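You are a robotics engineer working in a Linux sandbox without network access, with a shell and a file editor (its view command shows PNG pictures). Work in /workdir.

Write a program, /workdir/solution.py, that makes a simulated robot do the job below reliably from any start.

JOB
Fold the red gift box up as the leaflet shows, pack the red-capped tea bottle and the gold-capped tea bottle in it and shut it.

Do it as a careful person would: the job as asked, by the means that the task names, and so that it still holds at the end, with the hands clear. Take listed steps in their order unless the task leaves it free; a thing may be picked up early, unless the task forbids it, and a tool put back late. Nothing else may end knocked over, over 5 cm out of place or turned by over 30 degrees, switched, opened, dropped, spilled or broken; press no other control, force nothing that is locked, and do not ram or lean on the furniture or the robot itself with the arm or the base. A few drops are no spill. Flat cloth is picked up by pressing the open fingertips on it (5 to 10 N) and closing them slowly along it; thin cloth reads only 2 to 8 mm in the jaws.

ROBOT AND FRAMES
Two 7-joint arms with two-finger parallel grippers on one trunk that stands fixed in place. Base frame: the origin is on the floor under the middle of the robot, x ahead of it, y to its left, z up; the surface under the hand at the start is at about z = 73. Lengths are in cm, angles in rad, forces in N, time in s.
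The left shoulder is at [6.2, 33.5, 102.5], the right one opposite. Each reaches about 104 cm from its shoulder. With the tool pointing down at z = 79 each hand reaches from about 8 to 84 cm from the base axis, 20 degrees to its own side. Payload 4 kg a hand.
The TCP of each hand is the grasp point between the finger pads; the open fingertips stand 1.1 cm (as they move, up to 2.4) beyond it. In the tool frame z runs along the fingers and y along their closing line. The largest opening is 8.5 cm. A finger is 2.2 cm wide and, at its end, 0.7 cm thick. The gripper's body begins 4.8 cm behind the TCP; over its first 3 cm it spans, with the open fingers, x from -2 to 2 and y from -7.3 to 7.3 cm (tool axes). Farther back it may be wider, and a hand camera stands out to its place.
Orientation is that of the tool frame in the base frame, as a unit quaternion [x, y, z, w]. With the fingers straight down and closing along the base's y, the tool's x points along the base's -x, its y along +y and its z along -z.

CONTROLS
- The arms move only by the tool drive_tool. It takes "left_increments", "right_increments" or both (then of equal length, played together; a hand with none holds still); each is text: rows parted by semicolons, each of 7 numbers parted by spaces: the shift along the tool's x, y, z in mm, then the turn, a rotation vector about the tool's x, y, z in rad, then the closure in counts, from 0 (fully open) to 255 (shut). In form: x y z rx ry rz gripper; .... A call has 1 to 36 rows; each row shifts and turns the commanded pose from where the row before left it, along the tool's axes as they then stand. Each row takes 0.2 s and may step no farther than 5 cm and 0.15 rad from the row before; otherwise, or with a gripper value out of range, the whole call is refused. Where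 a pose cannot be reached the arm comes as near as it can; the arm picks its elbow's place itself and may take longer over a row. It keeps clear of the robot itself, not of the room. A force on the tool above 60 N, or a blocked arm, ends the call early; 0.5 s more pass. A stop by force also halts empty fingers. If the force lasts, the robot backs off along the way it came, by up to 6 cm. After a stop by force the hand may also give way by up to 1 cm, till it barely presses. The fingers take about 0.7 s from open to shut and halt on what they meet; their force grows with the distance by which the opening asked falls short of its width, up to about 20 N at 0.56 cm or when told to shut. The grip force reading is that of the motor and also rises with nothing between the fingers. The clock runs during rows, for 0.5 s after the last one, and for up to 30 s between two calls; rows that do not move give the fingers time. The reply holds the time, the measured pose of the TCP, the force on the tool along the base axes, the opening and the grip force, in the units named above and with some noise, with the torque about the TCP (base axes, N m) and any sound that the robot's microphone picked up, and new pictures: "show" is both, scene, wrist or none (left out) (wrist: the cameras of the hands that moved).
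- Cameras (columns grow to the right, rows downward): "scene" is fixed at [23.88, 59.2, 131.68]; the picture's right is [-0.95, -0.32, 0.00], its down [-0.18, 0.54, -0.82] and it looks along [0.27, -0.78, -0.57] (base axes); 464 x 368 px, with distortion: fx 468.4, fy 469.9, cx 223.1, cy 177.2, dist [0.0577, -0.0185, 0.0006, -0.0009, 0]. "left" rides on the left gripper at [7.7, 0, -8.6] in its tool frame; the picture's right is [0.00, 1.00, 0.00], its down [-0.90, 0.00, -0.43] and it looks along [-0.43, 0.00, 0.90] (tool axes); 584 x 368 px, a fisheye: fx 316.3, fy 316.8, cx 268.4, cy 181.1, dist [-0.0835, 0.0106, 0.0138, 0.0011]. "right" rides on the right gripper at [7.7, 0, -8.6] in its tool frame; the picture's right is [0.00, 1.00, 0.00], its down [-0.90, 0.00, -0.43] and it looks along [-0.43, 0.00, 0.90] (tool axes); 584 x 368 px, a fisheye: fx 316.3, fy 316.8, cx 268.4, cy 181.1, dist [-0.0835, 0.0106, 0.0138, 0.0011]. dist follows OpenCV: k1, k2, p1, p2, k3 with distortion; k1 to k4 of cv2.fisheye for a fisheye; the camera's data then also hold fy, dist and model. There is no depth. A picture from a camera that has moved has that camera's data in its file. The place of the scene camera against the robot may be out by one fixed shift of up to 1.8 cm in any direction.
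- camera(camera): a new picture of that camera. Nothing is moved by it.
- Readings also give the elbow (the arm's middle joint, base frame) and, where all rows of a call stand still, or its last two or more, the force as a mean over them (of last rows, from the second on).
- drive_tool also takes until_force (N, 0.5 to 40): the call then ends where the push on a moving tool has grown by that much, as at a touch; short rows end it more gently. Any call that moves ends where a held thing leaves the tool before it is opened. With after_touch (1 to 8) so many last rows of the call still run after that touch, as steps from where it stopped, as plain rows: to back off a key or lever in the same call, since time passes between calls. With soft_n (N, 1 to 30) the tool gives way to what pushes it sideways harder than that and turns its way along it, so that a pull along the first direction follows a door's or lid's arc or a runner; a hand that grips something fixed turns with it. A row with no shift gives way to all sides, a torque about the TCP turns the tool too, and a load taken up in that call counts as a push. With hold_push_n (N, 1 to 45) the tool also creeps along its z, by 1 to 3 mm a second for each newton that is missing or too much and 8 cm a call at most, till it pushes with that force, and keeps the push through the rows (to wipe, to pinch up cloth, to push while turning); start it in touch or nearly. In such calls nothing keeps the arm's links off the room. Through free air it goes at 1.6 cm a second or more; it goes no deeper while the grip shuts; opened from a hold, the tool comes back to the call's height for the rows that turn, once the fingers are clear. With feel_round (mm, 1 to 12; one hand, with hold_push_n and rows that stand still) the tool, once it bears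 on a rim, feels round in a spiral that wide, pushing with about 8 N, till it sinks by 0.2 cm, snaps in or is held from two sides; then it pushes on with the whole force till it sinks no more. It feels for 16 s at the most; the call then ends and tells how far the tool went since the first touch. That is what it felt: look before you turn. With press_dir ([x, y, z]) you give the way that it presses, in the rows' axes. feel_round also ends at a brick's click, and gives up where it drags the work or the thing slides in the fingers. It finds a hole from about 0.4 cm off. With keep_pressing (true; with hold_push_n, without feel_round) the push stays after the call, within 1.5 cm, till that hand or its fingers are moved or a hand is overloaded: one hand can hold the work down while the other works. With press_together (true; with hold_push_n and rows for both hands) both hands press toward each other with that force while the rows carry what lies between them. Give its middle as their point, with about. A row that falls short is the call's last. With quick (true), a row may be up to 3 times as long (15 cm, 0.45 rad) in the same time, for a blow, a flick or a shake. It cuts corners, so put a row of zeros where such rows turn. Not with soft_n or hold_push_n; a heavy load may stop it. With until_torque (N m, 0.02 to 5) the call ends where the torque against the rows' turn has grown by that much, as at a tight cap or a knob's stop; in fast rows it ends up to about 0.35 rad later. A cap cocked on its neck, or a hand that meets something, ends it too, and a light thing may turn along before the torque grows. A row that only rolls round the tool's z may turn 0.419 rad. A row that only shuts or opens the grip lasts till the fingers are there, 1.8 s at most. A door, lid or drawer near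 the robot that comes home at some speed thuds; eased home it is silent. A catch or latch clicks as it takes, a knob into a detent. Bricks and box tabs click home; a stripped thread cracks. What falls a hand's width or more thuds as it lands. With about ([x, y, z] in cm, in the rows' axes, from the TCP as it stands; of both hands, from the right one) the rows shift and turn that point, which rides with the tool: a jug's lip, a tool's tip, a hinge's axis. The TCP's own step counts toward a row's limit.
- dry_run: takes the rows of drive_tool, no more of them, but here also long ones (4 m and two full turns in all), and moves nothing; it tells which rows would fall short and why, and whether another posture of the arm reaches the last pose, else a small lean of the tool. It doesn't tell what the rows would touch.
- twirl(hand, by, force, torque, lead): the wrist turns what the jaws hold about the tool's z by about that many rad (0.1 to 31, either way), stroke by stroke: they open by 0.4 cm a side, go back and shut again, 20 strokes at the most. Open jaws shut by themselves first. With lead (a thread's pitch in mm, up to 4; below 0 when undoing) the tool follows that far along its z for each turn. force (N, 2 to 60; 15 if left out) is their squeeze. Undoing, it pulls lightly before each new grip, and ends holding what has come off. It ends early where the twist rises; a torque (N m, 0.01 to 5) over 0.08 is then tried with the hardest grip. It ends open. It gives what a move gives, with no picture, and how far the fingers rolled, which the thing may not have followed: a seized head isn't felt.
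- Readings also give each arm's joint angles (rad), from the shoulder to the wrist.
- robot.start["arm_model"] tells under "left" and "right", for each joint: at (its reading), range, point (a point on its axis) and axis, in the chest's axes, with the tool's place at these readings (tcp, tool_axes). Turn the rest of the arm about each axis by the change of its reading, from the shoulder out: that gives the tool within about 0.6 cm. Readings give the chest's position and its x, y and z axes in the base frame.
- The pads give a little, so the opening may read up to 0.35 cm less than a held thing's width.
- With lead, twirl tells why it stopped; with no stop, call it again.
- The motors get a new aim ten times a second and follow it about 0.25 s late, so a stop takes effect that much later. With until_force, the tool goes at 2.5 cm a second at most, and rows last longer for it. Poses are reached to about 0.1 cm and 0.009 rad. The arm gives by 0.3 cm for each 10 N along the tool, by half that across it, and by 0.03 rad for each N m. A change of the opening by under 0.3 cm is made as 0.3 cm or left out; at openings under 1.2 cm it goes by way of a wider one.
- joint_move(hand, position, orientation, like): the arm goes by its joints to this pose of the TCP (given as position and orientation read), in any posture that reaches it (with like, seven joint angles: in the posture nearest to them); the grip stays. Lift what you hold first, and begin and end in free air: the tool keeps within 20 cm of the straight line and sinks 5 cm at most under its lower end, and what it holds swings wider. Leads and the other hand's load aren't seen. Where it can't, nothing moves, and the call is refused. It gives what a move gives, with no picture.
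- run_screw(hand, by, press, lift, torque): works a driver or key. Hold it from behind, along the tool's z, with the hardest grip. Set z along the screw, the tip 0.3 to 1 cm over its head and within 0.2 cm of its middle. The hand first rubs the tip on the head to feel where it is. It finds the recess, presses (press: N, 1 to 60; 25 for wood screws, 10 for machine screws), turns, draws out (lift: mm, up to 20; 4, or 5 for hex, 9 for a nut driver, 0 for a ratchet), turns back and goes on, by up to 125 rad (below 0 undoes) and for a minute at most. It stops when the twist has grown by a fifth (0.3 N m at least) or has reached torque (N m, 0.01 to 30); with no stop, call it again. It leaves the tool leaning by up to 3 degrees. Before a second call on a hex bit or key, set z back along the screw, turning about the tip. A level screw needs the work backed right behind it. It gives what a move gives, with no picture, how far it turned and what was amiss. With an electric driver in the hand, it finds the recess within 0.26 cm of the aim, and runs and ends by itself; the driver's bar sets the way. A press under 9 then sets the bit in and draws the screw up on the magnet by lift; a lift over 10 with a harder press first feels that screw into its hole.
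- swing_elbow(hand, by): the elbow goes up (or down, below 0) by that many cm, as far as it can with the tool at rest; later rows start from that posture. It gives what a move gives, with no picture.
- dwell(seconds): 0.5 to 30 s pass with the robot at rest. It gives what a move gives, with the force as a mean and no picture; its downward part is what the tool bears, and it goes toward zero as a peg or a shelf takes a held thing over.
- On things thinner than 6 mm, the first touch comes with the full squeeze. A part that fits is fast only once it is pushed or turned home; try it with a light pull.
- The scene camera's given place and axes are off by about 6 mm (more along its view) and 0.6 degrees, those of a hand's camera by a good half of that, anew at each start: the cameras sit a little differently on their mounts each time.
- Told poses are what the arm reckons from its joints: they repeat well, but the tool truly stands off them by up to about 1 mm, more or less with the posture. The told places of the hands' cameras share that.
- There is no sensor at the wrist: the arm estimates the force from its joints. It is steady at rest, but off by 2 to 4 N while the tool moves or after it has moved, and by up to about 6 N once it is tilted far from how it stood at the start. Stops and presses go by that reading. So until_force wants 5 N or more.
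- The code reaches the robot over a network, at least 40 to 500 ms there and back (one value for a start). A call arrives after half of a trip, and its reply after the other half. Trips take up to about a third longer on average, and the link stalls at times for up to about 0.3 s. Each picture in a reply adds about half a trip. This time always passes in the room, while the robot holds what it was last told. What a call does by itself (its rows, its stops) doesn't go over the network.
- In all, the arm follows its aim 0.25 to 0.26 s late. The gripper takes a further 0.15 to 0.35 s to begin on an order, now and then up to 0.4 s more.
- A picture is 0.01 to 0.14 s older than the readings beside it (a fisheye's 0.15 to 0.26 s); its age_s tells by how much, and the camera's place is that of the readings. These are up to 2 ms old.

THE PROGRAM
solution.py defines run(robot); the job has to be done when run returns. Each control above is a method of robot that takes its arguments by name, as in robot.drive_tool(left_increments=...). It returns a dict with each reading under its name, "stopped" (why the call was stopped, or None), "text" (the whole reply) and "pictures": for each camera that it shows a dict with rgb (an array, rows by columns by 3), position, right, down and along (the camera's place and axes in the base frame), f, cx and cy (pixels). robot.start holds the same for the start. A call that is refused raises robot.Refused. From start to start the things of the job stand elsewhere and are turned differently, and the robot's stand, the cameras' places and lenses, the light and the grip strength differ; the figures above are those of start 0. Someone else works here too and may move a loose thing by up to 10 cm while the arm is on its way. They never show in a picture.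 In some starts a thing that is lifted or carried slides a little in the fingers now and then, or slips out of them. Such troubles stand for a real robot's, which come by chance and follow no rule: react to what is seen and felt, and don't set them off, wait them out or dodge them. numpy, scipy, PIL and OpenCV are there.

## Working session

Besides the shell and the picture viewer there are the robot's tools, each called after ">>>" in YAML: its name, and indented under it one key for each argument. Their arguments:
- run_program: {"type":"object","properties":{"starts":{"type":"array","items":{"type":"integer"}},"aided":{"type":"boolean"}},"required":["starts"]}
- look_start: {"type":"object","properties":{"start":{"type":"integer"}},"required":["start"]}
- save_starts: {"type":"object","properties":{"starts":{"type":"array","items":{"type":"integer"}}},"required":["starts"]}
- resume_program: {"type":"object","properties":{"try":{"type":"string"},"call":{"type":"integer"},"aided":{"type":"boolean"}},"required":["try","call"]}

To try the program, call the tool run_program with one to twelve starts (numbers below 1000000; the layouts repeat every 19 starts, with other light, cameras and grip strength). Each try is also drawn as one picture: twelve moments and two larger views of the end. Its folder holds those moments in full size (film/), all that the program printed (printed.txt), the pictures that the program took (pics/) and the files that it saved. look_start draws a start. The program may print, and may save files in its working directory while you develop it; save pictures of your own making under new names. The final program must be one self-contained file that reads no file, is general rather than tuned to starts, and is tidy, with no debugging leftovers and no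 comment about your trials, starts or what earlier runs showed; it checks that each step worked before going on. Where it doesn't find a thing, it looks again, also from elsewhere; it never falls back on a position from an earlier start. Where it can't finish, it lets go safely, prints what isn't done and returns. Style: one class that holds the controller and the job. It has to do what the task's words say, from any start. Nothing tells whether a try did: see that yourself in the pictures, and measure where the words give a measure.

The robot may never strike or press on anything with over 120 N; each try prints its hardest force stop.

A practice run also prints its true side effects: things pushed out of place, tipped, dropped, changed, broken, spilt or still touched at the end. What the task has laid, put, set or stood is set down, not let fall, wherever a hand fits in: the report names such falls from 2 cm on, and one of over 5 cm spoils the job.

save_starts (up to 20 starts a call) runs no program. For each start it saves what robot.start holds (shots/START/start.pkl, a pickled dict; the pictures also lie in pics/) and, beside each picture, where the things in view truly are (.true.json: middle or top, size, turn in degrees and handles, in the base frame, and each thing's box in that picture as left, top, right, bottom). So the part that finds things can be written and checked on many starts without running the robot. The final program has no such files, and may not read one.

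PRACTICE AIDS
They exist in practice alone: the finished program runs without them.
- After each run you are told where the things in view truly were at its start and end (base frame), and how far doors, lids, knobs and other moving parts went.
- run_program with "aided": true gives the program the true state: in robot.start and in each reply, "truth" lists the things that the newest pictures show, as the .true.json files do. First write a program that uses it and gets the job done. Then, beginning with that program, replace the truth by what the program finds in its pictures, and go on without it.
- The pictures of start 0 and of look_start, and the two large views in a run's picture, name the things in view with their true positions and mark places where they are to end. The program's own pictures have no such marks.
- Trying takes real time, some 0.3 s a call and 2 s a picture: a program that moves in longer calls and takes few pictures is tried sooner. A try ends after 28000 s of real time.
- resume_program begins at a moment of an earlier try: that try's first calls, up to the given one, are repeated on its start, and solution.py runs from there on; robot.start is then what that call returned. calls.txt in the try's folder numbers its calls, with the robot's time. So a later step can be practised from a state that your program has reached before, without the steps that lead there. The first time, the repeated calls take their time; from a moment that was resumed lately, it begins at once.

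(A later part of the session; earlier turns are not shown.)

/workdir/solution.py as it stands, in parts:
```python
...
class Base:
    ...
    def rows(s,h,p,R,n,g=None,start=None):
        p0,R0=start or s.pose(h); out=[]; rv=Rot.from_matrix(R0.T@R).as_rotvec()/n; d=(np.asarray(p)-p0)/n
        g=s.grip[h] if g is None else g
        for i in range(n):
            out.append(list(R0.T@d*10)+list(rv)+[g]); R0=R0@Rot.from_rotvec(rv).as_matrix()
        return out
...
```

View /workdir/pics/m1.png

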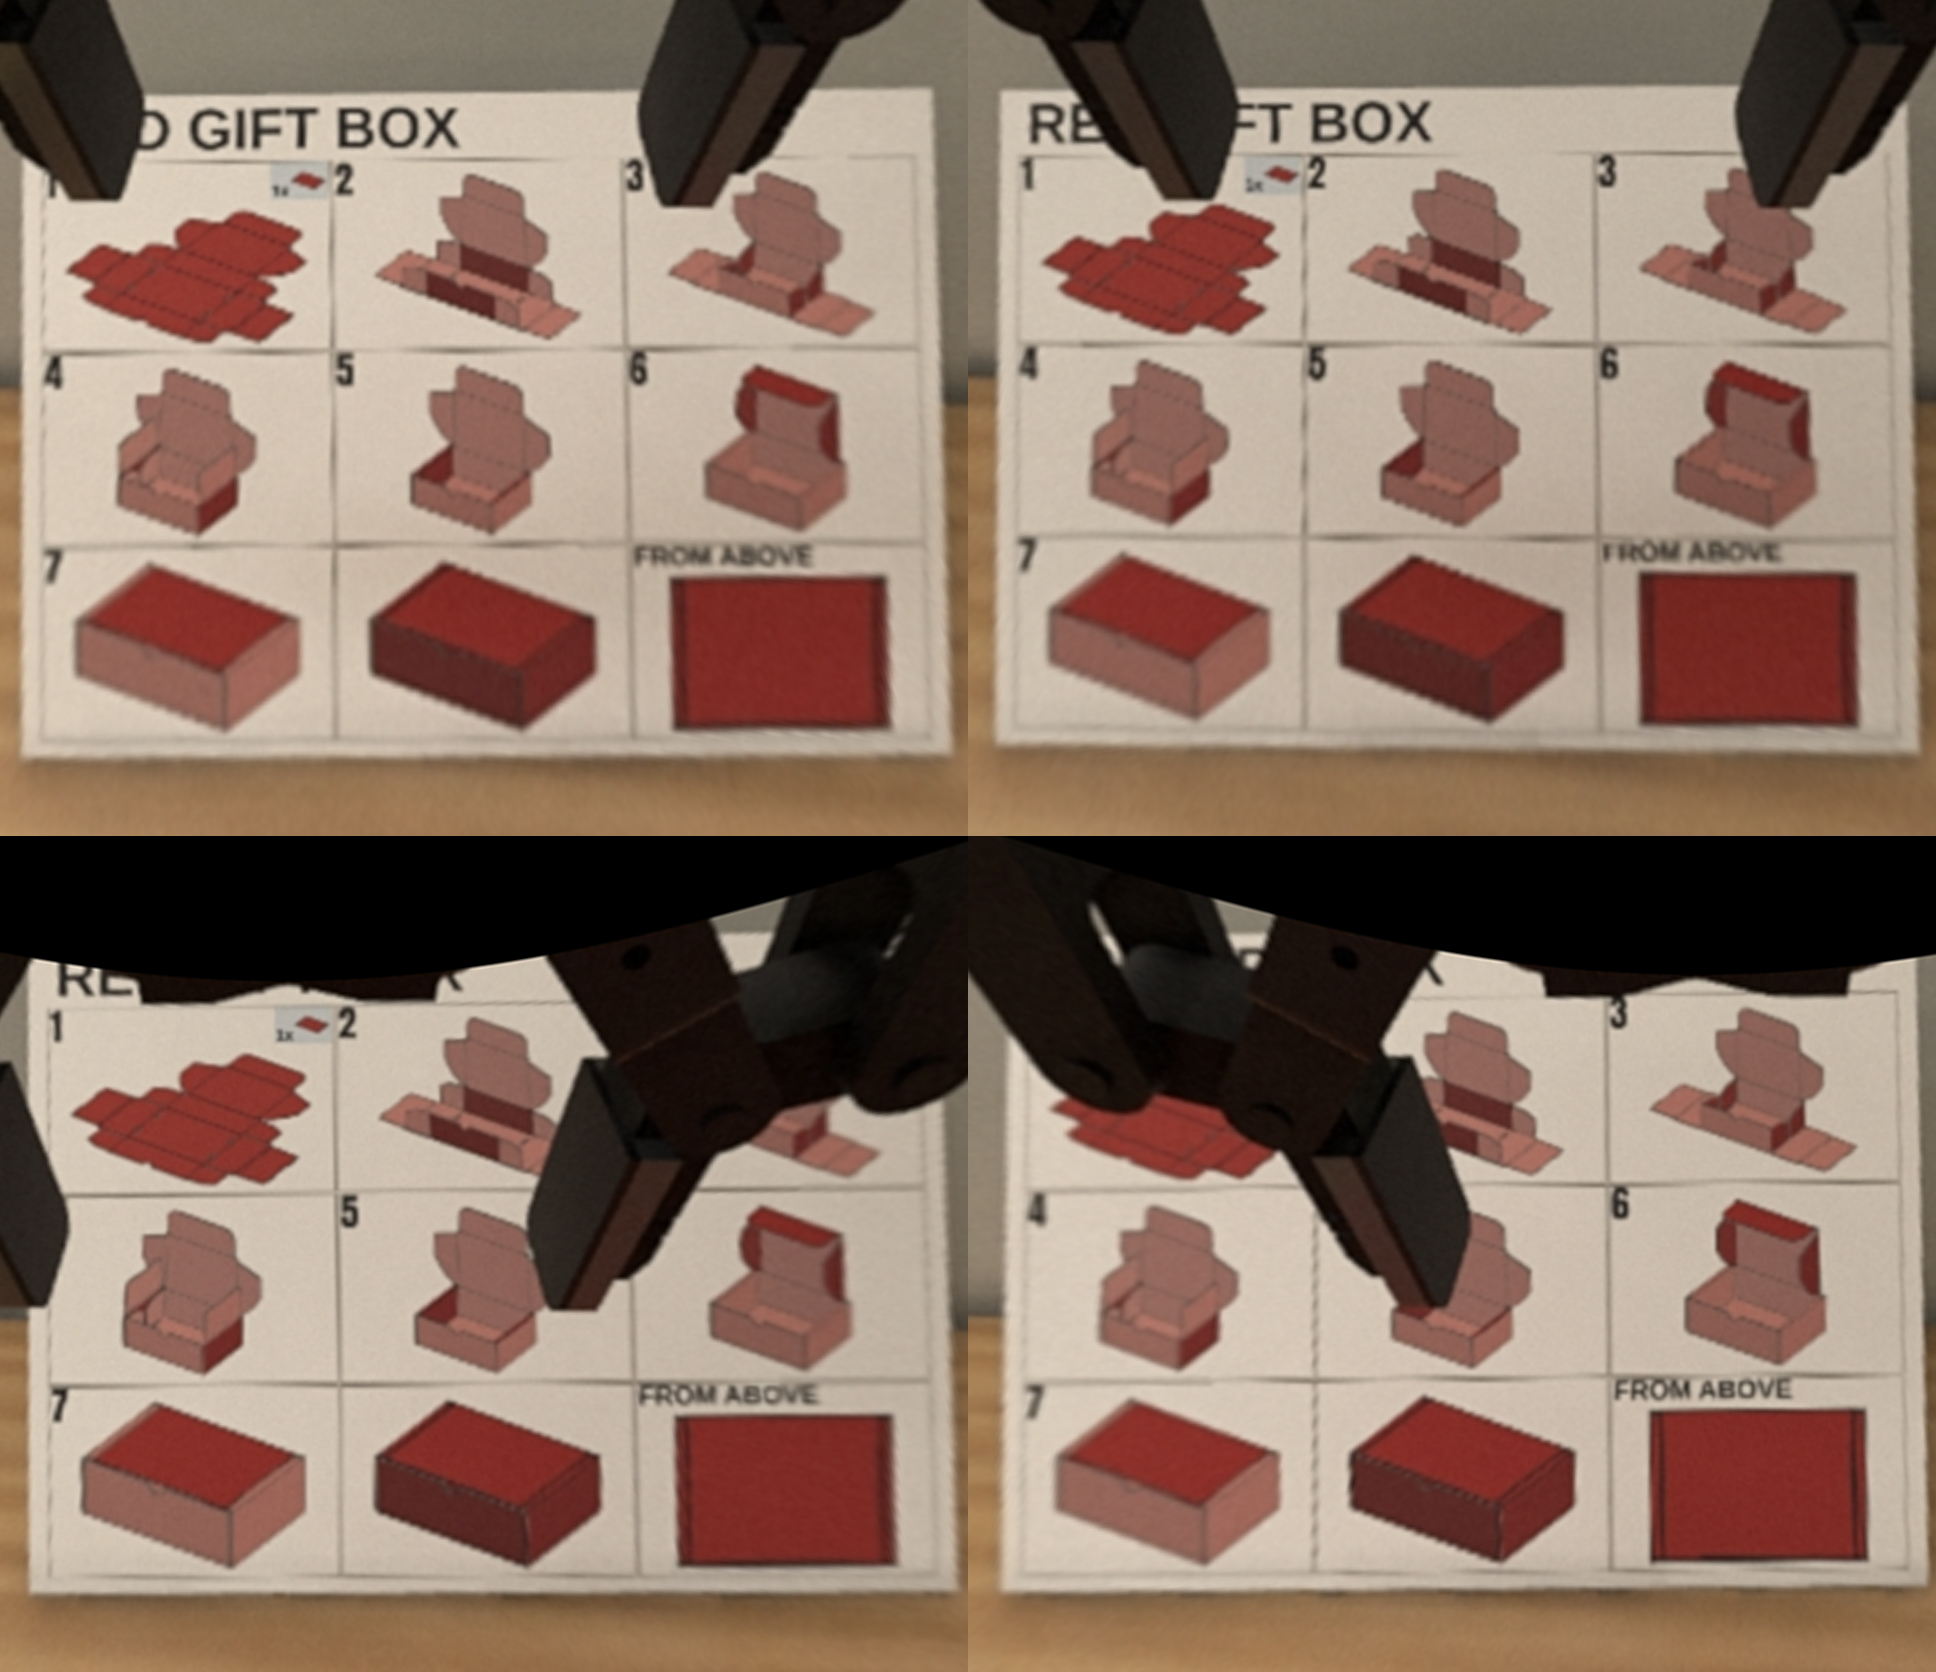

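View /workdir/pics/m2.png

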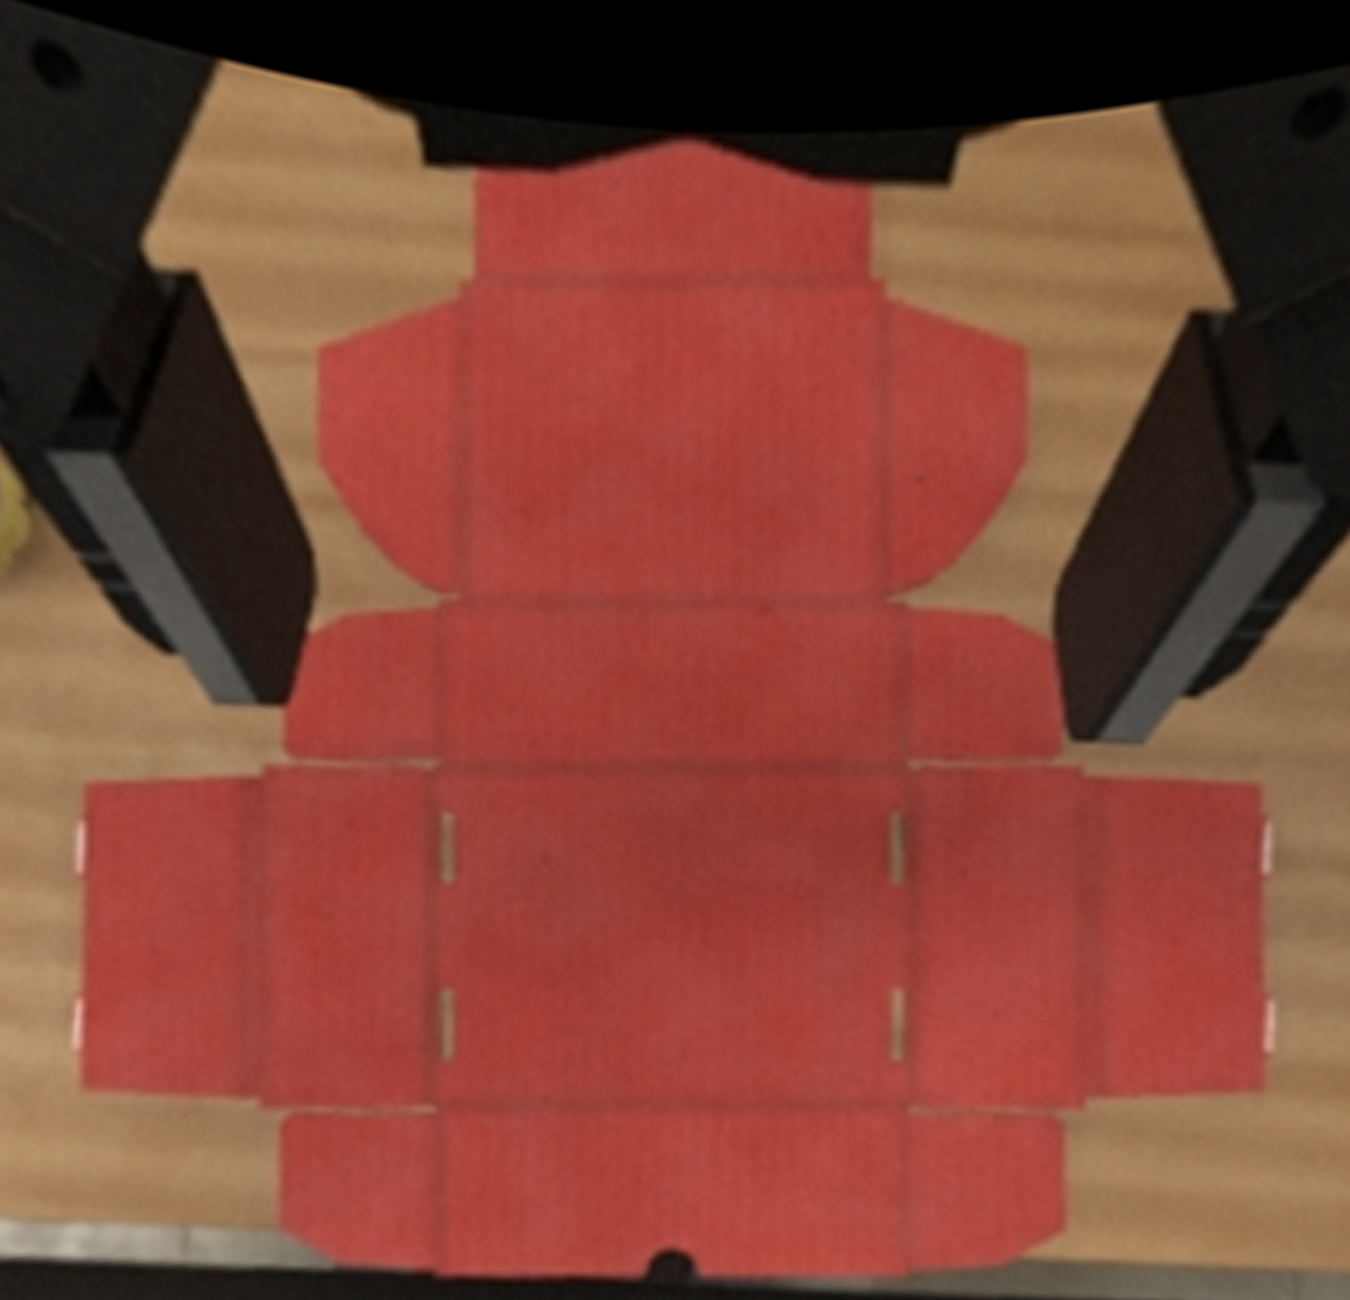

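```bash
cd /workdir; cat > dev/lib0.py <<'E'
import numpy as np, cv2, time
from scipy.spatial.transform import Rotation as Rot
np.set_printoptions(precision=2,suppress=True,linewidth=200)
HANDS=('left','right')
def unit(v): v=np.asarray(v,float); return v/np.linalg.norm(v)
def frame(z,y):
    z=unit(z); y=np.asarray(y,float); y=unit(y-z*(y@z)); return np.column_stack([np.cross(y,z),y,z])
def framex(z,x):
    z=unit(z); x=np.asarray(x,float); x=unit(x-z*(x@z)); return np.column_stack([x,np.cross(z,x),z])
def rot(ax,deg): return Rot.from_rotvec(unit(ax)*np.radians(deg)).as_matrix()
def reach(op): return 1.1-4.4+np.sqrt(5.75**2-(op/2-0.56)**2)
def counts(op): return int(np.clip(round(255*(1-op/8.52)),0,255))
SH={'red gift box ':'','left ':'L','right ':'R','front ':'f','back ':'b','outer wall':'out','inner wall':'in','wall top':'top','lid wing':'wing'}
class Base:
    def __init__(s,robot):
        s.r=robot; s.last=robot.start; s.grip={h:counts(s.last[h+'_opening']) for h in HANDS}
        for h in HANDS:
            if s.grip[h]>235: s.grip[h]=255
            if s.grip[h]<5: s.grip[h]=0
        s.cmd={h:s.pose(h) for h in HANDS}; s.n=0
        s.O=np.array([0,0,73.]); s.B=np.eye(3)
    def truebox(s):
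        for t in s.last.get('truth',[]):
            if t['name']=='red gift box':
                s.O=np.array([t['centre'][0],t['centre'][1],73.]); s.B=rot([0,0,1],t['yaw'])
    def pose(s,h):
        return np.array(s.last[h+'_position'],float),Rot.from_quat(s.last[h+'_orientation']).as_matrix()
    def tip(s,h):
        p,R=s.pose(h); return s.B.T@(p+R[:,2]*reach(s.last[h+'_opening'])-s.O)
    def force(s,h): return s.B.T@np.array(s.last[h+'_contact_force'])
    def K(s,tip,R,op=0,off=(0,0,0)):
        """key: fingertip middle (plus off, tool axes) at tip, box frame"""
        Rw=s.B@R; return (s.O+s.B@np.asarray(tip,float)-Rw@(np.array(off,float)+[0,0,reach(op)]),Rw,counts(op))
    def drive(s,left=None,right=None,step=4,turn=.14,still=0,**kw):
        keys={h:k for h,k in zip(HANDS,(left,right)) if k is not None}
        keys={h:(k if isinstance(k,list) else [k]) for h,k in keys.items()}
        m=max(len(k) for k in keys.values()); cur={h:s.cmd[h] for h in keys}; dense={h:[] for h in keys}
        for i in range(m):
            tg={h:k[min(i,len(k)-1)] for h,k in keys.items()}; n=1; rv={}
            for h in keys:
                rv[h]=Rot.from_matrix(cur[h][1].T@tg[h][1]).as_rotvec()
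                n=max(n,int(np.ceil(np.linalg.norm(tg[h][0]-cur[h][0])/step-1e-6)),int(np.ceil(np.linalg.norm(rv[h])/turn-1e-6)))
            for h in keys:
                for j in range(1,n+1):
                    dense[h].append((cur[h][0]+(tg[h][0]-cur[h][0])*j/n,cur[h][1]@Rot.from_rotvec(rv[h]*j/n).as_matrix(),tg[h][2]))
                cur[h]=tg[h][:2]
        for h in keys: dense[h]+=[dense[h][-1]]*still
        N=len(dense[h])
        for i in range(0,N,36):
            args={}
            for h in keys:
                p,R=s.origin(h); rows=[]
                for q,Q,g in dense[h][i:i+36]:
                    rows.append(' '.join('%.4f'%v for v in list(R.T@(q-p)*10)+list(Rot.from_matrix(R.T@Q).as_rotvec()))+' %d'%g); p,R=q,Q
                args[h+'_increments']='; '.join(rows); s.cmd[h]=(p,R); s.grip[h]=g
            k=dict(kw)
            if i+36<N: k.pop('show',None)
            s.last=s.r.drive_tool(**args,**k); s.n+=1
            if s.last['stopped'] or any(a in kw for a in ('hold_push_n','soft_n')):
                for h in keys: s.cmd[h]=s.pose(h)
            if s.last['stopped']: print('STOP',s.last['stopped']); break
        return s.last
    def origin(s,h): return s.pose(h)
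    def angles(s):
        out=[]
        for t in s.last.get('truth',[]):
            n=t['name']
            if 'now' in t and 'gift' in n:
                for a,b in SH.items(): n=n.replace(a,b)
                if abs(t['now'])>0.4: out.append('%s=%.0f'%(n,t['now']))
            elif n=='red gift box': out.append('box%s %s t%s'%(t['centre'],t['yaw'],t['tilt']))
        return ' '.join(sorted(out))
    def say(s,tag='',hands=HANDS):
        print('[%d %.0fs]'%(s.n,s.last['clock']),tag,' '.join('%s tip%s F%s o%.1f'%(h[0].upper(),s.tip(h),np.round(s.force(h),1),s.last[h+'_opening']) for h in hands),'|',s.angles(),s.last.get('sound') or '')
    def snap(s,cam='scene'):
        r=s.r.camera(camera=cam); s.n+=1
        s.last={**s.last,**r}; return r['pictures'][cam]
DOWN=[0,0,-1]
E
cat dev/lib0.py > solution.py; cat >> solution.py <<'E'
def run(robot):
    b=Base(robot); b.truebox()
    Rl=framex(rot([0,1,0],-25)@DOWN,[0,-1,0]); Rr=framex(DOWN,[0,-1,0])
    b.drive(left=[b.K([-40,0,30],Rl),b.K([-5,2,20],Rl)],right=b.K([20,-14.5,25],Rr))
    b.drive(left=b.K([-5,2,2],Rl),right=[b.K([6,-14.5,15],Rr),b.K([6,-14.5,2],Rr)],still=2); b.say('above')
    r=b.drive(right=b.K([6,-14.5,-1],Rr),until_force=5,step=.2); b.say('touch'); print(r['text'][:300], list(r.keys()))
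    for i in range(2):
        b.last=robot.drive_tool(right_increments='0 0 0 0 0 0 255;0 0 0 0 0 0 255;0 0 0 0 0 0 255'); b.say('zero')
    for i in range(3):
        b.last=robot.drive_tool(right_increments='0 0 1 0 0 0 255;0 0 0 0 0 0 255;0 0 0 0 0 0 255'); b.say('+1mm')
    for i in range(2):
        b.last=robot.drive_tool(right_increments='0 0 0 0 0 0 255;0 0 0 0 0 0 255;0 0 0 0 0 0 255'); b.say('zero')
    b.last=robot.dwell(seconds=3); b.say('dwell')
    b.last=robot.drive_tool(left_increments='0 0 0 0 0 0 255;0 0 0 0 0 0 255;0 0 0 0 0 0 255'); b.say('other zero')
    for i in range(5):
        b.last=robot.drive_tool(right_increments='0 0 -1 0 0 0 255;0 0 0 0 0 0 255;0 0 0 0 0 0 255'); b.say('-1mm')
    b.drive(left=b.K([-5,2,-1],Rl),until_force=5,step=.2); b.say('ltouch')
    b.drive(left=b.cmd['left']+(255,),hold_push_n=12,keep_pressing=True,still=5); b.say('lpress')
    z=.08
    b.drive(right=b.K([6,-14.9,z],Rr),still=2); b.say('edge')
    for v in np.arange(-14.8,-14.25,.1):
        b.drive(right=b.K([6,v,z],Rr),still=2); b.say('edge')
    for a in [3,6,10,15,20,30,45]:
        t=np.radians(a)
        b.drive(right=b.K([6,-6.7-1.1-6.5*np.cos(t),z+6.5*np.sin(t)],Rr),still=2,step=.3,show='scene' if a in(6,20,45) else 'none'); b.say('arc%d'%a)
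E
```

```text
(no output)
```

>>> run_program:
  starts: [2]
  aided: true

```text
start 2: the program ran to its end; ended at 54 s after 33 calls; force stops 0; side effects: gift box is still touched; picture: runs/003_start2/film.png
truly, at the start (base frame, cm): red gift box middle [46.3, 5.5, 73.1], turned -88.0 degrees; red-capped tea bottle middle [64.8, 30.3, 80.3], turned 122.0 degrees; red gift box inside top [46.7, 5.5, 73.3], turned -88.0 degrees; gold-capped tea bottle middle [43.6, -25.8, 80.3], turned -37.0 degrees; gold bottle cap middle [43.6, -25.8, 87.2], turned -37.0 degrees; red tasting sign middle [42.0, 67.0, 77.4], turned -90.0 degrees; tap button middle [36.5, 68.7, 74.8], turned -90.0 degrees; tap collar middle [36.8, 75.0, 74.5], turned -90.0 degrees; drying board middle [39.0, 75.5, 74.2], turned -90.0 degrees; ice tube middle [51.0, 66.5, 76.3], turned -90.0 degrees; tap plunger middle [36.8, 86.5, 76.7], turned -90.0 degrees; red gift box right inner wall middle [46.9, -14.9, 73.1], turned to 0.0 degrees (shut 90.0, open 0.0); red gift box right wall top middle [46.8, -11.2, 73.1], turned to 0.0 degrees (shut 90.0, open 0.0); red gift box right outer wall middle [46.6, -7.5, 73.1], turned to 0.0 degrees (shut 90.0, open 0.0); red gift box right back ear middle [56.5, -6.6, 73.1], turned to 0.0 degrees (shut 90.0, open 0.0); ice tube cap middle [59.5, 66.5, 73.8], turned -90.0 degrees
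truly, at the end (base frame, cm): red gift box middle [46.5, 5.2, 73.1], turned -88.0 degrees; red-capped tea bottle middle [64.8, 30.3, 80.3], turned 122.0 degrees; red gift box inside top [46.9, 5.2, 73.3], turned -88.0 degrees; gold-capped tea bottle middle [43.6, -25.8, 80.3], turned -37.0 degrees; red gift box left outer wall middle [46.0, 18.2, 73.2], turned to 0.0 degrees (shut 90.0, open 0.0); red gift box front wall middle [36.5, 4.8, 73.2], turned to 0.9 degrees (shut 90.0, open 0.0); red gift box right front ear middle [37.1, -7.5, 73.2], turned to 0.0 degrees (shut 90.0, open 0.0); red gift box left back ear middle [55.9, 18.0, 73.2], turned to 0.0 degrees (shut 90.0, open 0.0); red gift box back wall middle [56.6, 5.7, 73.1], turned to 0.0 degrees (shut 90.0, open 0.0); red gift box left wall top middle [45.8, 21.9, 73.2], turned to -0.0 degrees (shut 90.0, open 0.0); red gift box left front ear middle [36.1, 17.1, 73.2], turned to 0.0 degrees (shut 90.0, open 0.0); red gift box left inner wall middle [45.7, 25.5, 73.2], turned to -0.0 degrees (shut 90.0, open 0.0); red gift box right outer wall middle [47.1, -7.8, 73.1], turned to -0.0 degrees (shut 90.0, open 0.0); red gift box right wall top middle [47.2, -11.4, 73.1], turned to 0.0 degrees (shut 90.0, open 0.0); red gift box left lid wing middle [66.1, 17.1, 73.2], turned to 0.0 degrees (shut 90.0, open 0.0); red gift box lid middle [66.4, 6.1, 73.1], turned to -0.0 degrees (shut 90.0, open 0.0)
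truly, parts that move: red gift box right inner wall turns from 90 (shut) to 0 (open) degrees: 0 at the start, 0 to 0 on the way, 0 at the end; red gift box right wall top turns from 90 (shut) to 0 (open) degrees: 0 at the start, 0 to 0 on the way, 0 at the end; red gift box right outer wall turns from 90 (shut) to 0 (open) degrees: 0 at the start, 0 to 0 on the way, -0 at the end; red gift box right back ear turns from 90 (shut) to 0 (open) degrees: 0 at the start, 0 to 0 on the way, 0 at the end; red gift box left outer wall turns from 90 (shut) to 0 (open) degrees: 0 at the start, 0 to 0 on the way, 0 at the end; red gift box back wall turns from 90 (shut) to 0 (open) degrees: -0 at the start, -0 to -0 on the way, 0 at the end; red gift box left back ear turns from 90 (shut) to 0 (open) degrees: 0 at the start, 0 to 0 on the way, 0 at the end; red gift box left wall top turns from 90 (shut) to 0 (open) degrees: 0 at the start, 0 to 0 on the way, -0 at the end
l changed by as much as was asked; the commanded pose now lies on the row's line, as far along as the tool got
[4 32s] ltouch L tip[-5.    2.04  0.45] F[1.2 0.6 1.9] o0.0 R tip[  5.97 -14.51   0.46] F[-0.9  0.6 -3.1] o0.0 | box[46.3, 5.5, 73.1] -88.0 t0 
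[5 34s] lpress L tip[-4.87  2.12  0.33] F[-3.2  0.  11. ] o0.0 R tip[  5.97 -14.52   0.46] F[-0.9  0.6 -3.1] o0.0 | box[46.3, 5.3, 73.1] -88.0 t0 
[6 35s] edge L tip[-4.87  2.12  0.33] F[-3.1  0.1 11. ] o0.0 R tip[  6.01 -14.94   0.09] F[ 0.2  1.2 -1.1] o0.0 | box[46.3, 5.3, 73.1] -88.0 t0 
[7 36s] edge L tip[-4.87  2.12  0.33] F[-3.   0.  10.9] o0.0 R tip[  6.05 -14.76   0.04] F[ 0.8 -0.  -1.3] o0.0 | box[46.3, 5.3, 73.1] -88.0 t0 
[8 38s] edge L tip[-4.87  2.12  0.33] F[-3.  -0.1 11. ] o0.0 R tip[  5.89 -14.71   0.12] F[ 2.4  0.6 -0.2] o0.0 | box[46.3, 5.3, 73.1] -88.0 t0 
[9 39s] edge L tip[-4.87  2.12  0.33] F[-3.  0. 11.] o0.0 R tip[  6.07 -14.65   0.02] F[ 1.6  0.3 -1. ] o0.0 | box[46.3, 5.3, 73.1] -88.0 t0 
[10 40s] edge L tip[-4.86  2.12  0.33] F[-2.8  0.1 10.8] o0.0 R tip[  6.   -14.47   0.16] F[ 2.8 -1.1 -2.3] o0.0 | box[46.4, 5.3, 73.1] -88.0 t0 
[11 42s] edge L tip[-4.84  2.14  0.32] F[-3.4 -0.4 12.7] o0.0 R tip[  5.99 -14.41   0.07] F[ 2.6 -2.1 -0.7] o0.0 | box[46.4, 5.3, 73.1] -88.0 t0 
[12 43s] edge L tip[-4.79  2.18  0.33] F[-2.7  0.2 11.5] o0.0 R tip[  6.04 -14.31   0.07] F[ 2.8 -3.3 -0.6] o0.0 | box[46.5, 5.3, 73.1] -88.0 t0 
[13 44s] arc3 L tip[-4.77  2.21  0.33] F[-1.2  0.9 12.1] o0.0 R tip[  5.92 -14.25   0.4 ] F[ 2.  -1.5 -2.5] o0.0 | box[46.5, 5.2, 73.1] -88.0 t0 fwall=1 
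[14 46s] arc6 L tip[-4.77  2.21  0.32] F[-1.2  0.9 12.3] o0.0 R tip[  6.05 -14.33   0.78] F[ 1.8 -2.2 -2.4] o0.0 | box[46.5, 5.2, 73.1] -88.0 t0 fwall=1 
[15 47s] arc10 L tip[-4.77  2.21  0.32] F[-1.1  0.9 12.2] o0.0 R tip[  6.   -14.1    1.18] F[ 2.3 -2.9 -2.4] o0.0 | box[46.5, 5.2, 73.1] -88.0 t0 fwall=1 
[16 48s] arc15 L tip[-4.77  2.21  0.32] F[-1.2  1.  12.4] o0.0 R tip[  6.   -14.15   1.81] F[ 1.2 -0.9 -2.2] o0.0 | box[46.5, 5.2, 73.1] -88.0 t0 fwall=1 
[17 50s] arc20 L tip[-4.76  2.21  0.32] F[-1.1  1.  12.2] o0.0 R tip[  6.04 -13.82   2.29] F[ 0.  -2.2 -2.2] o0.0 | box[46.5, 5.2, 73.1] -88.0 t0 fwall=1 
[18 52s] arc30 L tip[-4.76  2.21  0.32] F[-1.2  1.1 12.3] o0.0 R tip[  5.94 -13.44   3.33] F[-0.3 -0.6 -2.5] o0.0 | box[46.5, 5.2, 73.1] -88.0 t0 fwall=1 
[19 54s] arc45 L tip[-4.76  2.21  0.32] F[-1.1  0.9 12.3] o0.0 R tip[  6.01 -12.38   4.71] F[-0.2 -1.2 -2.2] o0.0 | box[46.5, 5.2, 73.1] -88.0 t0 fwall=1
```

```bash
cd /workdir; head -c 5000 $(ls -d runs/* | tail -1)/printed.txt
```

```text
[2 7s] above L tip[-5.05  2.01  2.06] F[ 0.5  0.2 -0.1] o0.0 R tip[  6.   -14.5    2.05] F[ 1.4 -0.4 -0.4] o0.0 | box[46.3, 5.5, 73.1] -88.0 t0 
STOP stopped in row 12 (right hand): the force on the tool changed by as much as was asked; the commanded pose now lies on the row's line, as far along as the tool got
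[3 10s] touch L tip[-5.04  2.    2.06] F[ 0.5  0.3 -0.1] o0.0 R tip[  6.01 -14.53   0.28] F[ 0.6  0.1 -0.3] o0.0 | box[46.3, 5.5, 73.2] -88.0 t0 
clock: 9.8
left_position: [48.08, 11.63, 77.25]
left_orientation: [-0.018, 0.976, -0.217, 0.006]
left_contact_force: [0.3, -0.5, -0.1]
left_wrist_torque: [0.21, -0.03, -0.2]
left_opening: 0.0
left_finger_force: 35.9
left_joint angles: [0.072, 0.756, -0.176, 1.939, -0.747, 0.457, -2.698]
left_elbow:  ['stopped', 'text', 'clock', 'left_position', 'left_orientation', 'left_contact_force', 'left_wrist_torque', 'left_opening', 'left_finger_force', 'left_joint angles', 'left_elbow', 'right_position', 'right_orientation', 'right_contact_force', 'right_wrist_torque', 'right_opening', 'right_finger_force', 'right_joint angles', 'right_elbow', "right joints allow a turn about the tool's z of", 'chest position', 'chest axes', 'stopped in row 12 (right hand)', 'truth', 'pictures']
[3 11s] zero L tip[-5.05  2.    2.06] F[0.6 0.2 0. ] o0.0 R tip[  5.97 -14.51   0.28] F[-0.3  0.4 -1. ] o0.0 | box[46.3, 5.5, 73.2] -88.0 t0 
[3 12s] zero L tip[-5.05  2.    2.06] F[0.4 0.2 0. ] o0.0 R tip[  5.97 -14.51   0.28] F[-0.4  0.5 -1.1] o0.0 | box[46.3, 5.5, 73.2] -88.0 t0 
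[3 14s] +1mm L tip[-5.04  2.    2.06] F[ 0.4  0.2 -0.1] o0.0 R tip[  5.97 -14.5    0.27] F[-0.1  0.2  0.8] o0.0 | box[46.3, 5.5, 73.2] -88.0 t0 
[3 15s] +1mm L tip[-5.04  2.    2.06] F[ 0.4  0.2 -0.1] o0.0 R tip[  5.97 -14.5    0.26] F[ 0.4 -0.2  3.3] o0.0 | box[46.3, 5.5, 73.2] -88.0 t0 
[3 16s] +1mm L tip[-5.04  1.99  2.06] F[ 0.4  0.2 -0.1] o0.0 R tip[  5.97 -14.5    0.25] F[ 1.  -0.5  5.5] o0.0 | box[46.3, 5.5, 73.2] -88.0 t0 
[3 17s] zero L tip[-5.04  1.99  2.06] F[ 0.5  0.2 -0.1] o0.0 R tip[  5.97 -14.5    0.25] F[ 0.9 -0.7  5.7] o0.0 | box[46.3, 5.5, 73.2] -88.0 t0 
[3 18s] zero L tip[-5.04  1.99  2.06] F[ 0.6  0.3 -0.2] o0.0 R tip[  5.97 -14.5    0.25] F[ 1.  -0.8  5.8] o0.0 | box[46.3, 5.5, 73.2] -88.0 t0 
[3 22s] dwell L tip[-5.04  1.99  2.06] F[ 0.5  0.2 -0.1] o0.0 R tip[  5.97 -14.5    0.25] F[ 0.9 -0.7  5.6] o0.0 | box[46.3, 5.5, 73.2] -88.0 t0 
[3 23s] other zero L tip[-5.04  1.99  2.06] F[0.5 0.3 0. ] o0.0 R tip[  5.97 -14.5    0.25] F[ 0.9 -0.8  5.5] o0.0 | box[46.3, 5.5, 73.2] -88.0 t0 
[3 25s] -1mm L tip[-5.04  2.    2.06] F[ 0.5  0.3 -0.1] o0.0 R tip[  5.97 -14.5    0.26] F[ 0.6 -0.3  3.4] o0.0 | box[46.3, 5.5, 73.2] -88.0 t0 
[3 26s] -1mm L tip[-5.05  2.    2.06] F[ 0.4  0.3 -0.1] o0.0 R tip[  5.97 -14.5    0.27] F[ 0.1 -0.   1.6] o0.0 | box[46.3, 5.5, 73.2] -88.0 t0 
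[3 27s] -1mm L tip[-5.05  2.    2.05] F[ 0.5  0.4 -0.1] o0.0 R tip[  5.98 -14.51   0.28] F[-0.3  0.2 -1.2] o0.0 | box[46.3, 5.5, 73.2] -88.0 t0 
[3 28s] -1mm L tip[-5.05  2.    2.05] F[ 0.5  0.4 -0.1] o0.0 R tip[  5.99 -14.5    0.37] F[-0.4  0.7 -2.2] o0.0 | box[46.3, 5.5, 73.2] -88.0 t0 
[3 30s] -1mm L tip[-5.05  2.    2.05] F[ 0.5  0.3 -0.3] o0.0 R tip[  5.97 -14.51   0.46] F[-1.1  0.7 -3.3] o0.0 | box[46.3, 5.5, 73.2] -88.0 t0 
STOP stopped in row 10 (left hand): the force on the tool changed by as much as was asked; the commanded pose now lies on the row's line, as far along as the tool got
[4 32s] ltouch L tip[-5.    2.04  0.45] F[1.2 0.6 1.9] o0.0 R tip[  5.97 -14.51   0.46] F[-0.9  0.6 -3.1] o0.0 | box[46.3, 5.5, 73.1] -88.0 t0 
[5 34s] lpress L tip[-4.87  2.12  0.33] F[-3.2  0.  11. ] o0.0 R tip[  5.97 -14.52   0.46] F[-0.9  0.6 -3.1] o0.0 | box[46.3, 5.3, 73.1] -88.0 t0 
[6 35s] edge L tip[-4.87  2.12  0.33] F[-3.1  0.1 11. ] o0.0 R tip[  6.01 -14.94   0.09] F[ 0.2  1.2 -1.1] o0.0 | box[46.3, 5.3, 73.1] -88.0 t0 
[7 36s] edge L tip[-4.87  2.12  0.33] F[-3.   0.  10.9] o0.0 R tip[  6.05 -14.76   0.04] F[ 0.8 -0.  -1.3] o0.0 | box[46.3, 5.3, 73.1] -88.0 t0 
[8 38s] edge L tip[-4.87  2.12  0.33] F[-3.  -0.1 11. ] o0.0 R tip[  5.89 -14.71   0.12] F[ 2.4  0.6 -0.2] o0.0 | box[46.3, 5.3, 73.1] -88.0 t0 
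[9 39s] edge L tip[-4.87  2.12  0.33] F[-3.  0. 11.] o0.0 R tip[  6.07 -14.65   0.02] F[ 1.6  0.3 -1. ] o0.0 | box[46.3, 5.3, 73.1] -88.0 t0 
[10 40s] edge L tip[-4.86  2.12  0.33] F[-2.8  0.1 10.8] o0.0 R tip[  6.   -14.47   0.16] F[ 2.8 -1.1 -2.3] o0.0 | box[46.4, 5.3, 73.1] -88.0 t0 
[11 42s] edge L tip[-4.84  2.14  0.32] F[-3.4 -0.4 12.7] o0.0 R tip[  5.99 -14.41   0.07] F[ 2.6 -2.1 -0.7] o0.0 | box[46.4, 5.3, 73.1] -88.0 t0 
[12 43s] edge L tip[-4.79  2.18  0.33] F[-2.7  0.2 11.5] o0.0 R tip[  6.04 -14.31   0.07] F[ 2.8 -3.3 -0.6] o0.0 | box[46.5, 5.3, 73.1] -88.0 t0 
[13 44s] arc3 L tip[-4.77  2.21  0.33] F[-1.2  0.9 12.1] o0.0 R tip[  5.92 -14.25   0.4 ] F[ 2.  -1.5 -2.5] o0.0 | box[46.5, 5.2, 73.1] -88.0 t0 fwall=1 
[14 46s] arc6 L tip[-4.77  2.21  0.32] F[-1.2  0.9 12.3] o0.0 R tip[  6.05 -14.33   0.78] F[ 1.8 -2.2 -2.4
```

```bash
cd /workdir; python3 - <<'E'
s=open('dev/lib0.py').read()
s=s.replace("def origin(s,h): return s.pose(h)","def origin(s,h): return s.cmd[h]\n    def sync(s,h): s.cmd[h]=s.pose(h)")
s=s.replace("if s.last['stopped']: print('STOP',s.last['stopped']); break","if s.last['stopped']: log('STOP',s.last['stopped'][:110]); break")
s=s.replace("print('[%d","log('[%d")
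s=s.replace("class Base:","def log(*a):\n    with open('log.txt','a') as f: print(*a,file=f)\nclass Base:")
s=s.replace("s.last.get('sound') or '')","' '.join(l for l in s.last['text'].split('\\n') if 'sound' in l.lower() or 'hear' in l.lower()))")
open('dev/lib0.py','w').write(s)
E
cat > dev/last.sh <<'E'
#!/bin/bash
d=$(ls -d /workdir/runs/* | tail -${1:-1}); for x in $d; do echo "== $x"; cat $x/log.txt | cut -c1-${2:-260}; done; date
E
chmod +x dev/last.sh
cat dev/lib0.py > solution.py; cat >> solution.py <<'E'
def run(robot):
    b=Base(robot); b.truebox()
    Rl=framex(rot([0,1,0],-25)@DOWN,[0,-1,0]); Rr=framex(DOWN,[0,-1,0])
    b.drive(left=[b.K([-40,0,30],Rl),b.K([-5,2,20],Rl)],right=b.K([20,-14.5,25],Rr))
    b.drive(left=b.K([-3,-2,2],Rl),right=[b.K([6,-15.5,15],Rr),b.K([6,-15.5,2],Rr)],still=2,show='scene'); b.say('above')
    b.drive(left=[b.K([-3,-2,.5],Rl),b.K([-3,-2,-.5],Rl)],right=b.K([6,-15.5,.3],Rr),still=2,step=.3); b.say('press')
    for z in (.1,0,-.1,-.2,0):
        b.drive(right=b.K([6,-15.5,z],Rr),still=2); b.say('z%.1f'%z)
    for push in (.3,.5,.7):
        z=.02
        b.drive(right=[b.K([6,-15.5,1],Rr),b.K([6,-15.5,z],Rr),b.K([6,-14.7,z],Rr)],still=2,step=.5); b.say('edge')
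        b.drive(right=b.K([6,-14.55+push,z],Rr),still=2,step=.1); b.say('push%.1f'%push)
        L=6.75-push
        for a in [1,2,4,8,15,25]:
            t=np.radians(a)
            b.drive(right=b.K([6,-6.7-1.1-L*np.cos(t),z+L*np.sin(t)],Rr),still=2,step=.2); b.say('arc%d'%a,['right'])
        b.drive(right=b.K([6,-15.5,3],Rr),still=2); b.say('away')
E
```

```text
(no output)
```

>>> run_program:
  starts: [2]
  aided: true

```text
start 2: the program ran to its end; ended at 63 s after 35 calls; force stops 0; side effects: gift box is still touched; picture: runs/004_start2/film.png
truly, at the start (base frame, cm): red gift box middle [46.3, 5.5, 73.1], turned -88.0 degrees; red-capped tea bottle middle [64.8, 30.3, 80.3], turned 122.0 degrees; red gift box inside top [46.7, 5.5, 73.3], turned -88.0 degrees; gold-capped tea bottle middle [43.6, -25.8, 80.3], turned -37.0 degrees; gold bottle cap middle [43.6, -25.8, 87.2], turned -37.0 degrees; red tasting sign middle [42.0, 67.0, 77.4], turned -90.0 degrees; tap button middle [36.5, 68.7, 74.8], turned -90.0 degrees; tap collar middle [36.8, 75.0, 74.5], turned -90.0 degrees; drying board middle [39.0, 75.5, 74.2], turned -90.0 degrees; ice tube middle [51.0, 66.5, 76.3], turned -90.0 degrees; tap plunger middle [36.8, 86.5, 76.7], turned -90.0 degrees; red gift box right inner wall middle [46.9, -14.9, 73.1], turned to 0.0 degrees (shut 90.0, open 0.0); red gift box right wall top middle [46.8, -11.2, 73.1], turned to 0.0 degrees (shut 90.0, open 0.0); red gift box right outer wall middle [46.6, -7.5, 73.1], turned to 0.0 degrees (shut 90.0, open 0.0); red gift box right back ear middle [56.5, -6.6, 73.1], turned to 0.0 degrees (shut 90.0, open 0.0); ice tube cap middle [59.5, 66.5, 73.8], turned -90.0 degrees
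truly, at the end (base frame, cm): red gift box middle [46.5, 5.5, 73.1], turned -87.0 degrees; red-capped tea bottle middle [64.8, 30.3, 80.3], turned 122.0 degrees; red gift box inside top [46.9, 5.5, 73.3], turned -87.0 degrees; gold-capped tea bottle middle [43.6, -25.8, 80.3], turned -37.0 degrees; red gift box front wall middle [36.5, 5.0, 73.2], turned to 0.9 degrees (shut 90.0, open 0.0); red gift box left outer wall middle [45.9, 18.5, 73.2], turned to 0.0 degrees (shut 90.0, open 0.0); red gift box right front ear middle [37.2, -7.3, 73.2], turned to 0.0 degrees (shut 90.0, open 0.0); red gift box left front ear middle [36.1, 17.3, 73.2], turned to 0.0 degrees (shut 90.0, open 0.0); red gift box back wall middle [56.6, 5.9, 73.1], turned to -0.0 degrees (shut 90.0, open 0.0); red gift box left wall top middle [45.8, 22.1, 73.2], turned to -0.0 degrees (shut 90.0, open 0.0); red gift box left back ear middle [55.9, 18.2, 73.2], turned to 0.0 degrees (shut 90.0, open 0.0); red gift box left inner wall middle [45.6, 25.8, 73.2], turned to -0.0 degrees (shut 90.0, open 0.0); red gift box right outer wall middle [47.2, -7.5, 73.2], turned to 0.0 degrees (shut 90.0, open 0.0); red gift box right wall top middle [47.3, -11.2, 73.2], turned to -0.0 degrees (shut 90.0, open 0.0); red gift box right back ear middle [57.0, -6.4, 73.2], turned to 0.0 degrees (shut 90.0, open 0.0); red gift box right inner wall middle [47.5, -14.8, 73.2], turned to -0.0 degrees (shut 90.0, open 0.0)
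truly, parts that move: red gift box right inner wall turns from 90 (shut) to 0 (open) degrees: 0 at the start, 0 to 0 on the way, -0 at the end; red gift box right wall top turns from 90 (shut) to 0 (open) degrees: 0 at the start, 0 to 0 on the way, -0 at the end; red gift box right outer wall turns from 90 (shut) to 0 (open) degrees: 0 at the start, 0 to 0 on the way, 0 at the end; red gift box right back ear turns from 90 (shut) to 0 (open) degrees: 0 at the start, 0 to 0 on the way, 0 at the end; red gift box left outer wall turns from 90 (shut) to 0 (open) degrees: 0 at the start, 0 to 0 on the way, 0 at the end; red gift box back wall turns from 90 (shut) to 0 (open) degrees: -0 at the start, -0 to -0 on the way, -0 at the end; red gift box left back ear turns from 90 (shut) to 0 (open) degrees: 0 at the start, 0 to 0 on the way, 0 at the end; red gift box left wall top turns from 90 (shut) to 0 (open) degrees: 0 at the start, 0 to 0 on the way, -0 at the end
```

```bash
/workdir/dev/last.sh
```

```text
== /workdir/runs/004_start2
[2 7s] above L tip[-3.03 -1.99  2.01] F[ 0.2  0.4 -0.4] o0.0 R tip[  6.05 -15.47   1.98] F[ 1.8 -0.8 -0.4] o0.0 | box[46.3, 5.5, 73.1] -88.0 t0 
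[3 10s] press L tip[-2.99 -1.95  0.31] F[-3.  -1.4 21.2] o0.0 R tip[  6.04 -15.53   0.3 ] F[-0.3 -0.1 -1.1] o0.0 | box[46.3, 5.4, 73.1] -88.0 t0 
[4 11s] z0.1 L tip[-2.99 -1.95  0.31] F[-2.8 -1.3 21.4] o0.0 R tip[  6.04 -15.46   0.1 ] F[ 0.1  0.5 -0.7] o0.0 | box[46.3, 5.4, 73.1] -88.0 t0 
[5 12s] z0.0 L tip[-2.99 -1.95  0.31] F[-2.9 -1.3 21.3] o0.0 R tip[  6.06 -15.49   0.01] F[-0.2  1.  -0.3] o0.0 | box[46.3, 5.4, 73.1] -88.0 t0 
[6 14s] z-0.1 L tip[-2.99 -1.95  0.3 ] F[-2.7 -1.3 21.3] o0.0 R tip[  6.05 -15.49  -0.04] F[0.4 1.7 0.3] o0.0 | box[46.3, 5.4, 73.1] -88.0 t0 
[7 15s] z-0.2 L tip[-2.99 -1.95  0.31] F[-2.9 -1.4 21.2] o0.0 R tip[  6.05 -15.49  -0.04] F[0.7 2.  2. ] o0.0 | box[46.3, 5.4, 73.1] -88.0 t0 
[8 16s] z0.0 L tip[-2.99 -1.95  0.3 ] F[-2.7 -1.2 21.3] o0.0 R tip[  6.06 -15.52  -0.03] F[ 0.1  1.5 -0.5] o0.0 | box[46.3, 5.4, 73.1] -88.0 t0 
[9 18s] edge L tip[-2.99 -1.94  0.31] F[-2.7 -1.3 21.1] o0.0 R tip[  6.03 -14.7    0.06] F[ 1.5 -1.9 -1.3] o0.0 | box[46.3, 5.4, 73.1] -88.0 t0 
[10 20s] push0.3 L tip[-2.98 -1.91  0.31] F[-2.5 -1.2 20.8] o0.0 R tip[  6.08 -14.49   0.03] F[ 1.3 -6.9 -0.2] o0.0 | box[46.3, 5.5, 73.1] -88.0 t0 
[11 22s] arc1 R tip[  6.11 -14.43   0.08] F[ 0.7 -5.8 -2.3] o0.0 | box[46.4, 5.5, 73.1] -88.0 t0 
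[12 23s] arc2 R tip[  6.12 -14.43   0.13] F[ 0.9 -5.7 -2.3] o0.0 | box[46.4, 5.5, 73.1] -88.0 t0 fwall=1 
[13 24s] arc4 R tip[  6.03 -14.41   0.42] F[ 1.3 -5.4 -1.9] o0.0 | box[46.4, 5.5, 73.1] -88.0 t0 fwall=2 
[14 26s] arc8 R tip[  6.07 -14.11   0.91] F[ 0.8 -0.7 -2.2] o0.0 | box[46.4, 5.5, 73.1] -88.0 t0 fwall=1 
[15 28s] arc15 R tip[  6.05 -14.02   1.67] F[ 1.3 -0.4 -3.1] o0.0 | box[46.4, 5.5, 73.1] -88.0 t0 fwall=1 
[16 30s] arc25 R tip[  6.04 -13.63   2.76] F[ 1.2 -0.7 -2.7] o0.0 | box[46.4, 5.5, 73.1] -88.0 t0 fwall=1 
[17 31s] away L tip[-2.97 -1.87  0.31] F[-2.1 -0.8 20.5] o0.0 R tip[  6.08 -15.46   3.04] F[ 0.8 -0.8 -1. ] o0.0 | box[46.4, 5.5, 73.1] -88.0 t0 fwall=1 
[18 34s] edge L tip[-2.97 -1.87  0.31] F[-2.2 -0.7 20.4] o0.0 R tip[  6.03 -14.66   0.03] F[ 0.1 -0.8 -2.1] o0.0 | box[46.4, 5.5, 73.1] -88.0 t0 fwall=1 
[19 36s] push0.5 L tip[-2.97 -1.85  0.31] F[-2.  -0.4 20.2] o0.0 R tip[  6.08 -14.37  -0.03] F[ 2.1 -5.2 -1.3] o0.0 | box[46.4, 5.5, 73.1] -88.0 t0 
[20 38s] arc1 R tip[  6.09 -14.35  -0.01] F[ 2.  -5.1 -1.9] o0.0 | box[46.4, 5.5, 73.1] -88.0 t0 
[21 39s] arc2 R tip[  6.09 -14.35   0.14] F[ 1.4 -5.3 -2.8] o0.0 | box[46.4, 5.5, 73.1] -88.0 t0 fwall=2 
[22 40s] arc4 R tip[  6.09 -14.32   0.4 ] F[ 1.9 -4.6 -4.1] o0.0 | box[46.4, 5.5, 73.1] -88.0 t0 fwall=3 
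[23 42s] arc8 R tip[  6.04 -13.95   0.86] F[ 0.5 -1.  -2.8] o0.0 | box[46.5, 5.5, 73.1] -88.0 t0 fwall=1 
[24 44s] arc15 R tip[  6.01 -13.85   1.66] F[ 1.6 -0.7 -2. ] o0.0 | box[46.5, 5.5, 73.1] -88.0 t0 fwall=1 
[25 46s] arc25 R tip[  6.05 -13.42   2.64] F[ 0.1 -2.6 -2.6] o0.0 | box[46.5, 5.5, 73.1] -88.0 t0 fwall=1 
[26 47s] away L tip[-2.96 -1.81  0.32] F[-1.7  0.1 20.1] o0.0 R tip[  6.07 -15.51   2.98] F[ 1.8  1.8 -2.3] o0.0 | box[46.5, 5.5, 73.1] -88.0 t0 fwall=1 
[27 50s] edge L tip[-2.96 -1.81  0.32] F[-1.9  0.1 20.1] o0.0 R tip[  6.07 -14.74   0.07] F[ 0.3 -2.1 -0.5] o0.0 | box[46.5, 5.4, 73.1] -88.0 t0 fwall=1 
[28 53s] push0.7 L tip[-2.96 -1.79  0.32] F[-1.6  0.6 19.8] o0.0 R tip[  6.07 -14.25  -0.04] F[ 0.7 -6.5 -0.3] o0.0 | box[46.5, 5.5, 73.1] -88.0 t0 
[29 54s] arc1 R tip[  6.07 -14.19   0.01] F[ 0.2 -5.4 -1.6] o0.0 | box[46.5, 5.5, 73.1] -87.0 t0 
[30 55s] arc2 R tip[  6.08 -14.2    0.11] F[ 0.3 -5.  -2.8] o0.0 | box[46.5, 5.5, 73.1] -87.0 t0 fwall=1 
[31 56s] arc4 R tip[  6.08 -14.17   0.37] F[ 0.4 -4.7 -4.4] o0.0 | box[46.5, 5.5, 73.1] -87.0 t0 fwall=3 
[32 58s] arc8 R tip[  6.03 -13.85   0.84] F[ 1.1 -1.1 -1.8] o0.0 | box[46.5, 5.5, 73.1] -87.0 t0 fwall=1 
[33 60s] arc15 R tip[  6.06 -13.71   1.59] F[ 1.  -0.2 -2.4] o0.0 | box[46.5, 5.5, 73.1] -87.0 t0 fwall=1 
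[34 62s] arc25 R tip[  6.   -13.29   2.65] F[-0.8 -0.7 -2.6] o0.0 | box[46.5, 5.5, 73.1] -87.0 t0 fwall=1 
[35 63s] away L tip[-2.95 -1.75  0.32] F[-1.8  0.9 19.9] o0.0 R tip[  6.04 -15.51   3.04] F[ 0.3  1.2 -1.8] o0.0 | box[46.5, 5.5, 73.1] -87.0 t0 fwall=1 
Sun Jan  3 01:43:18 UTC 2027
```

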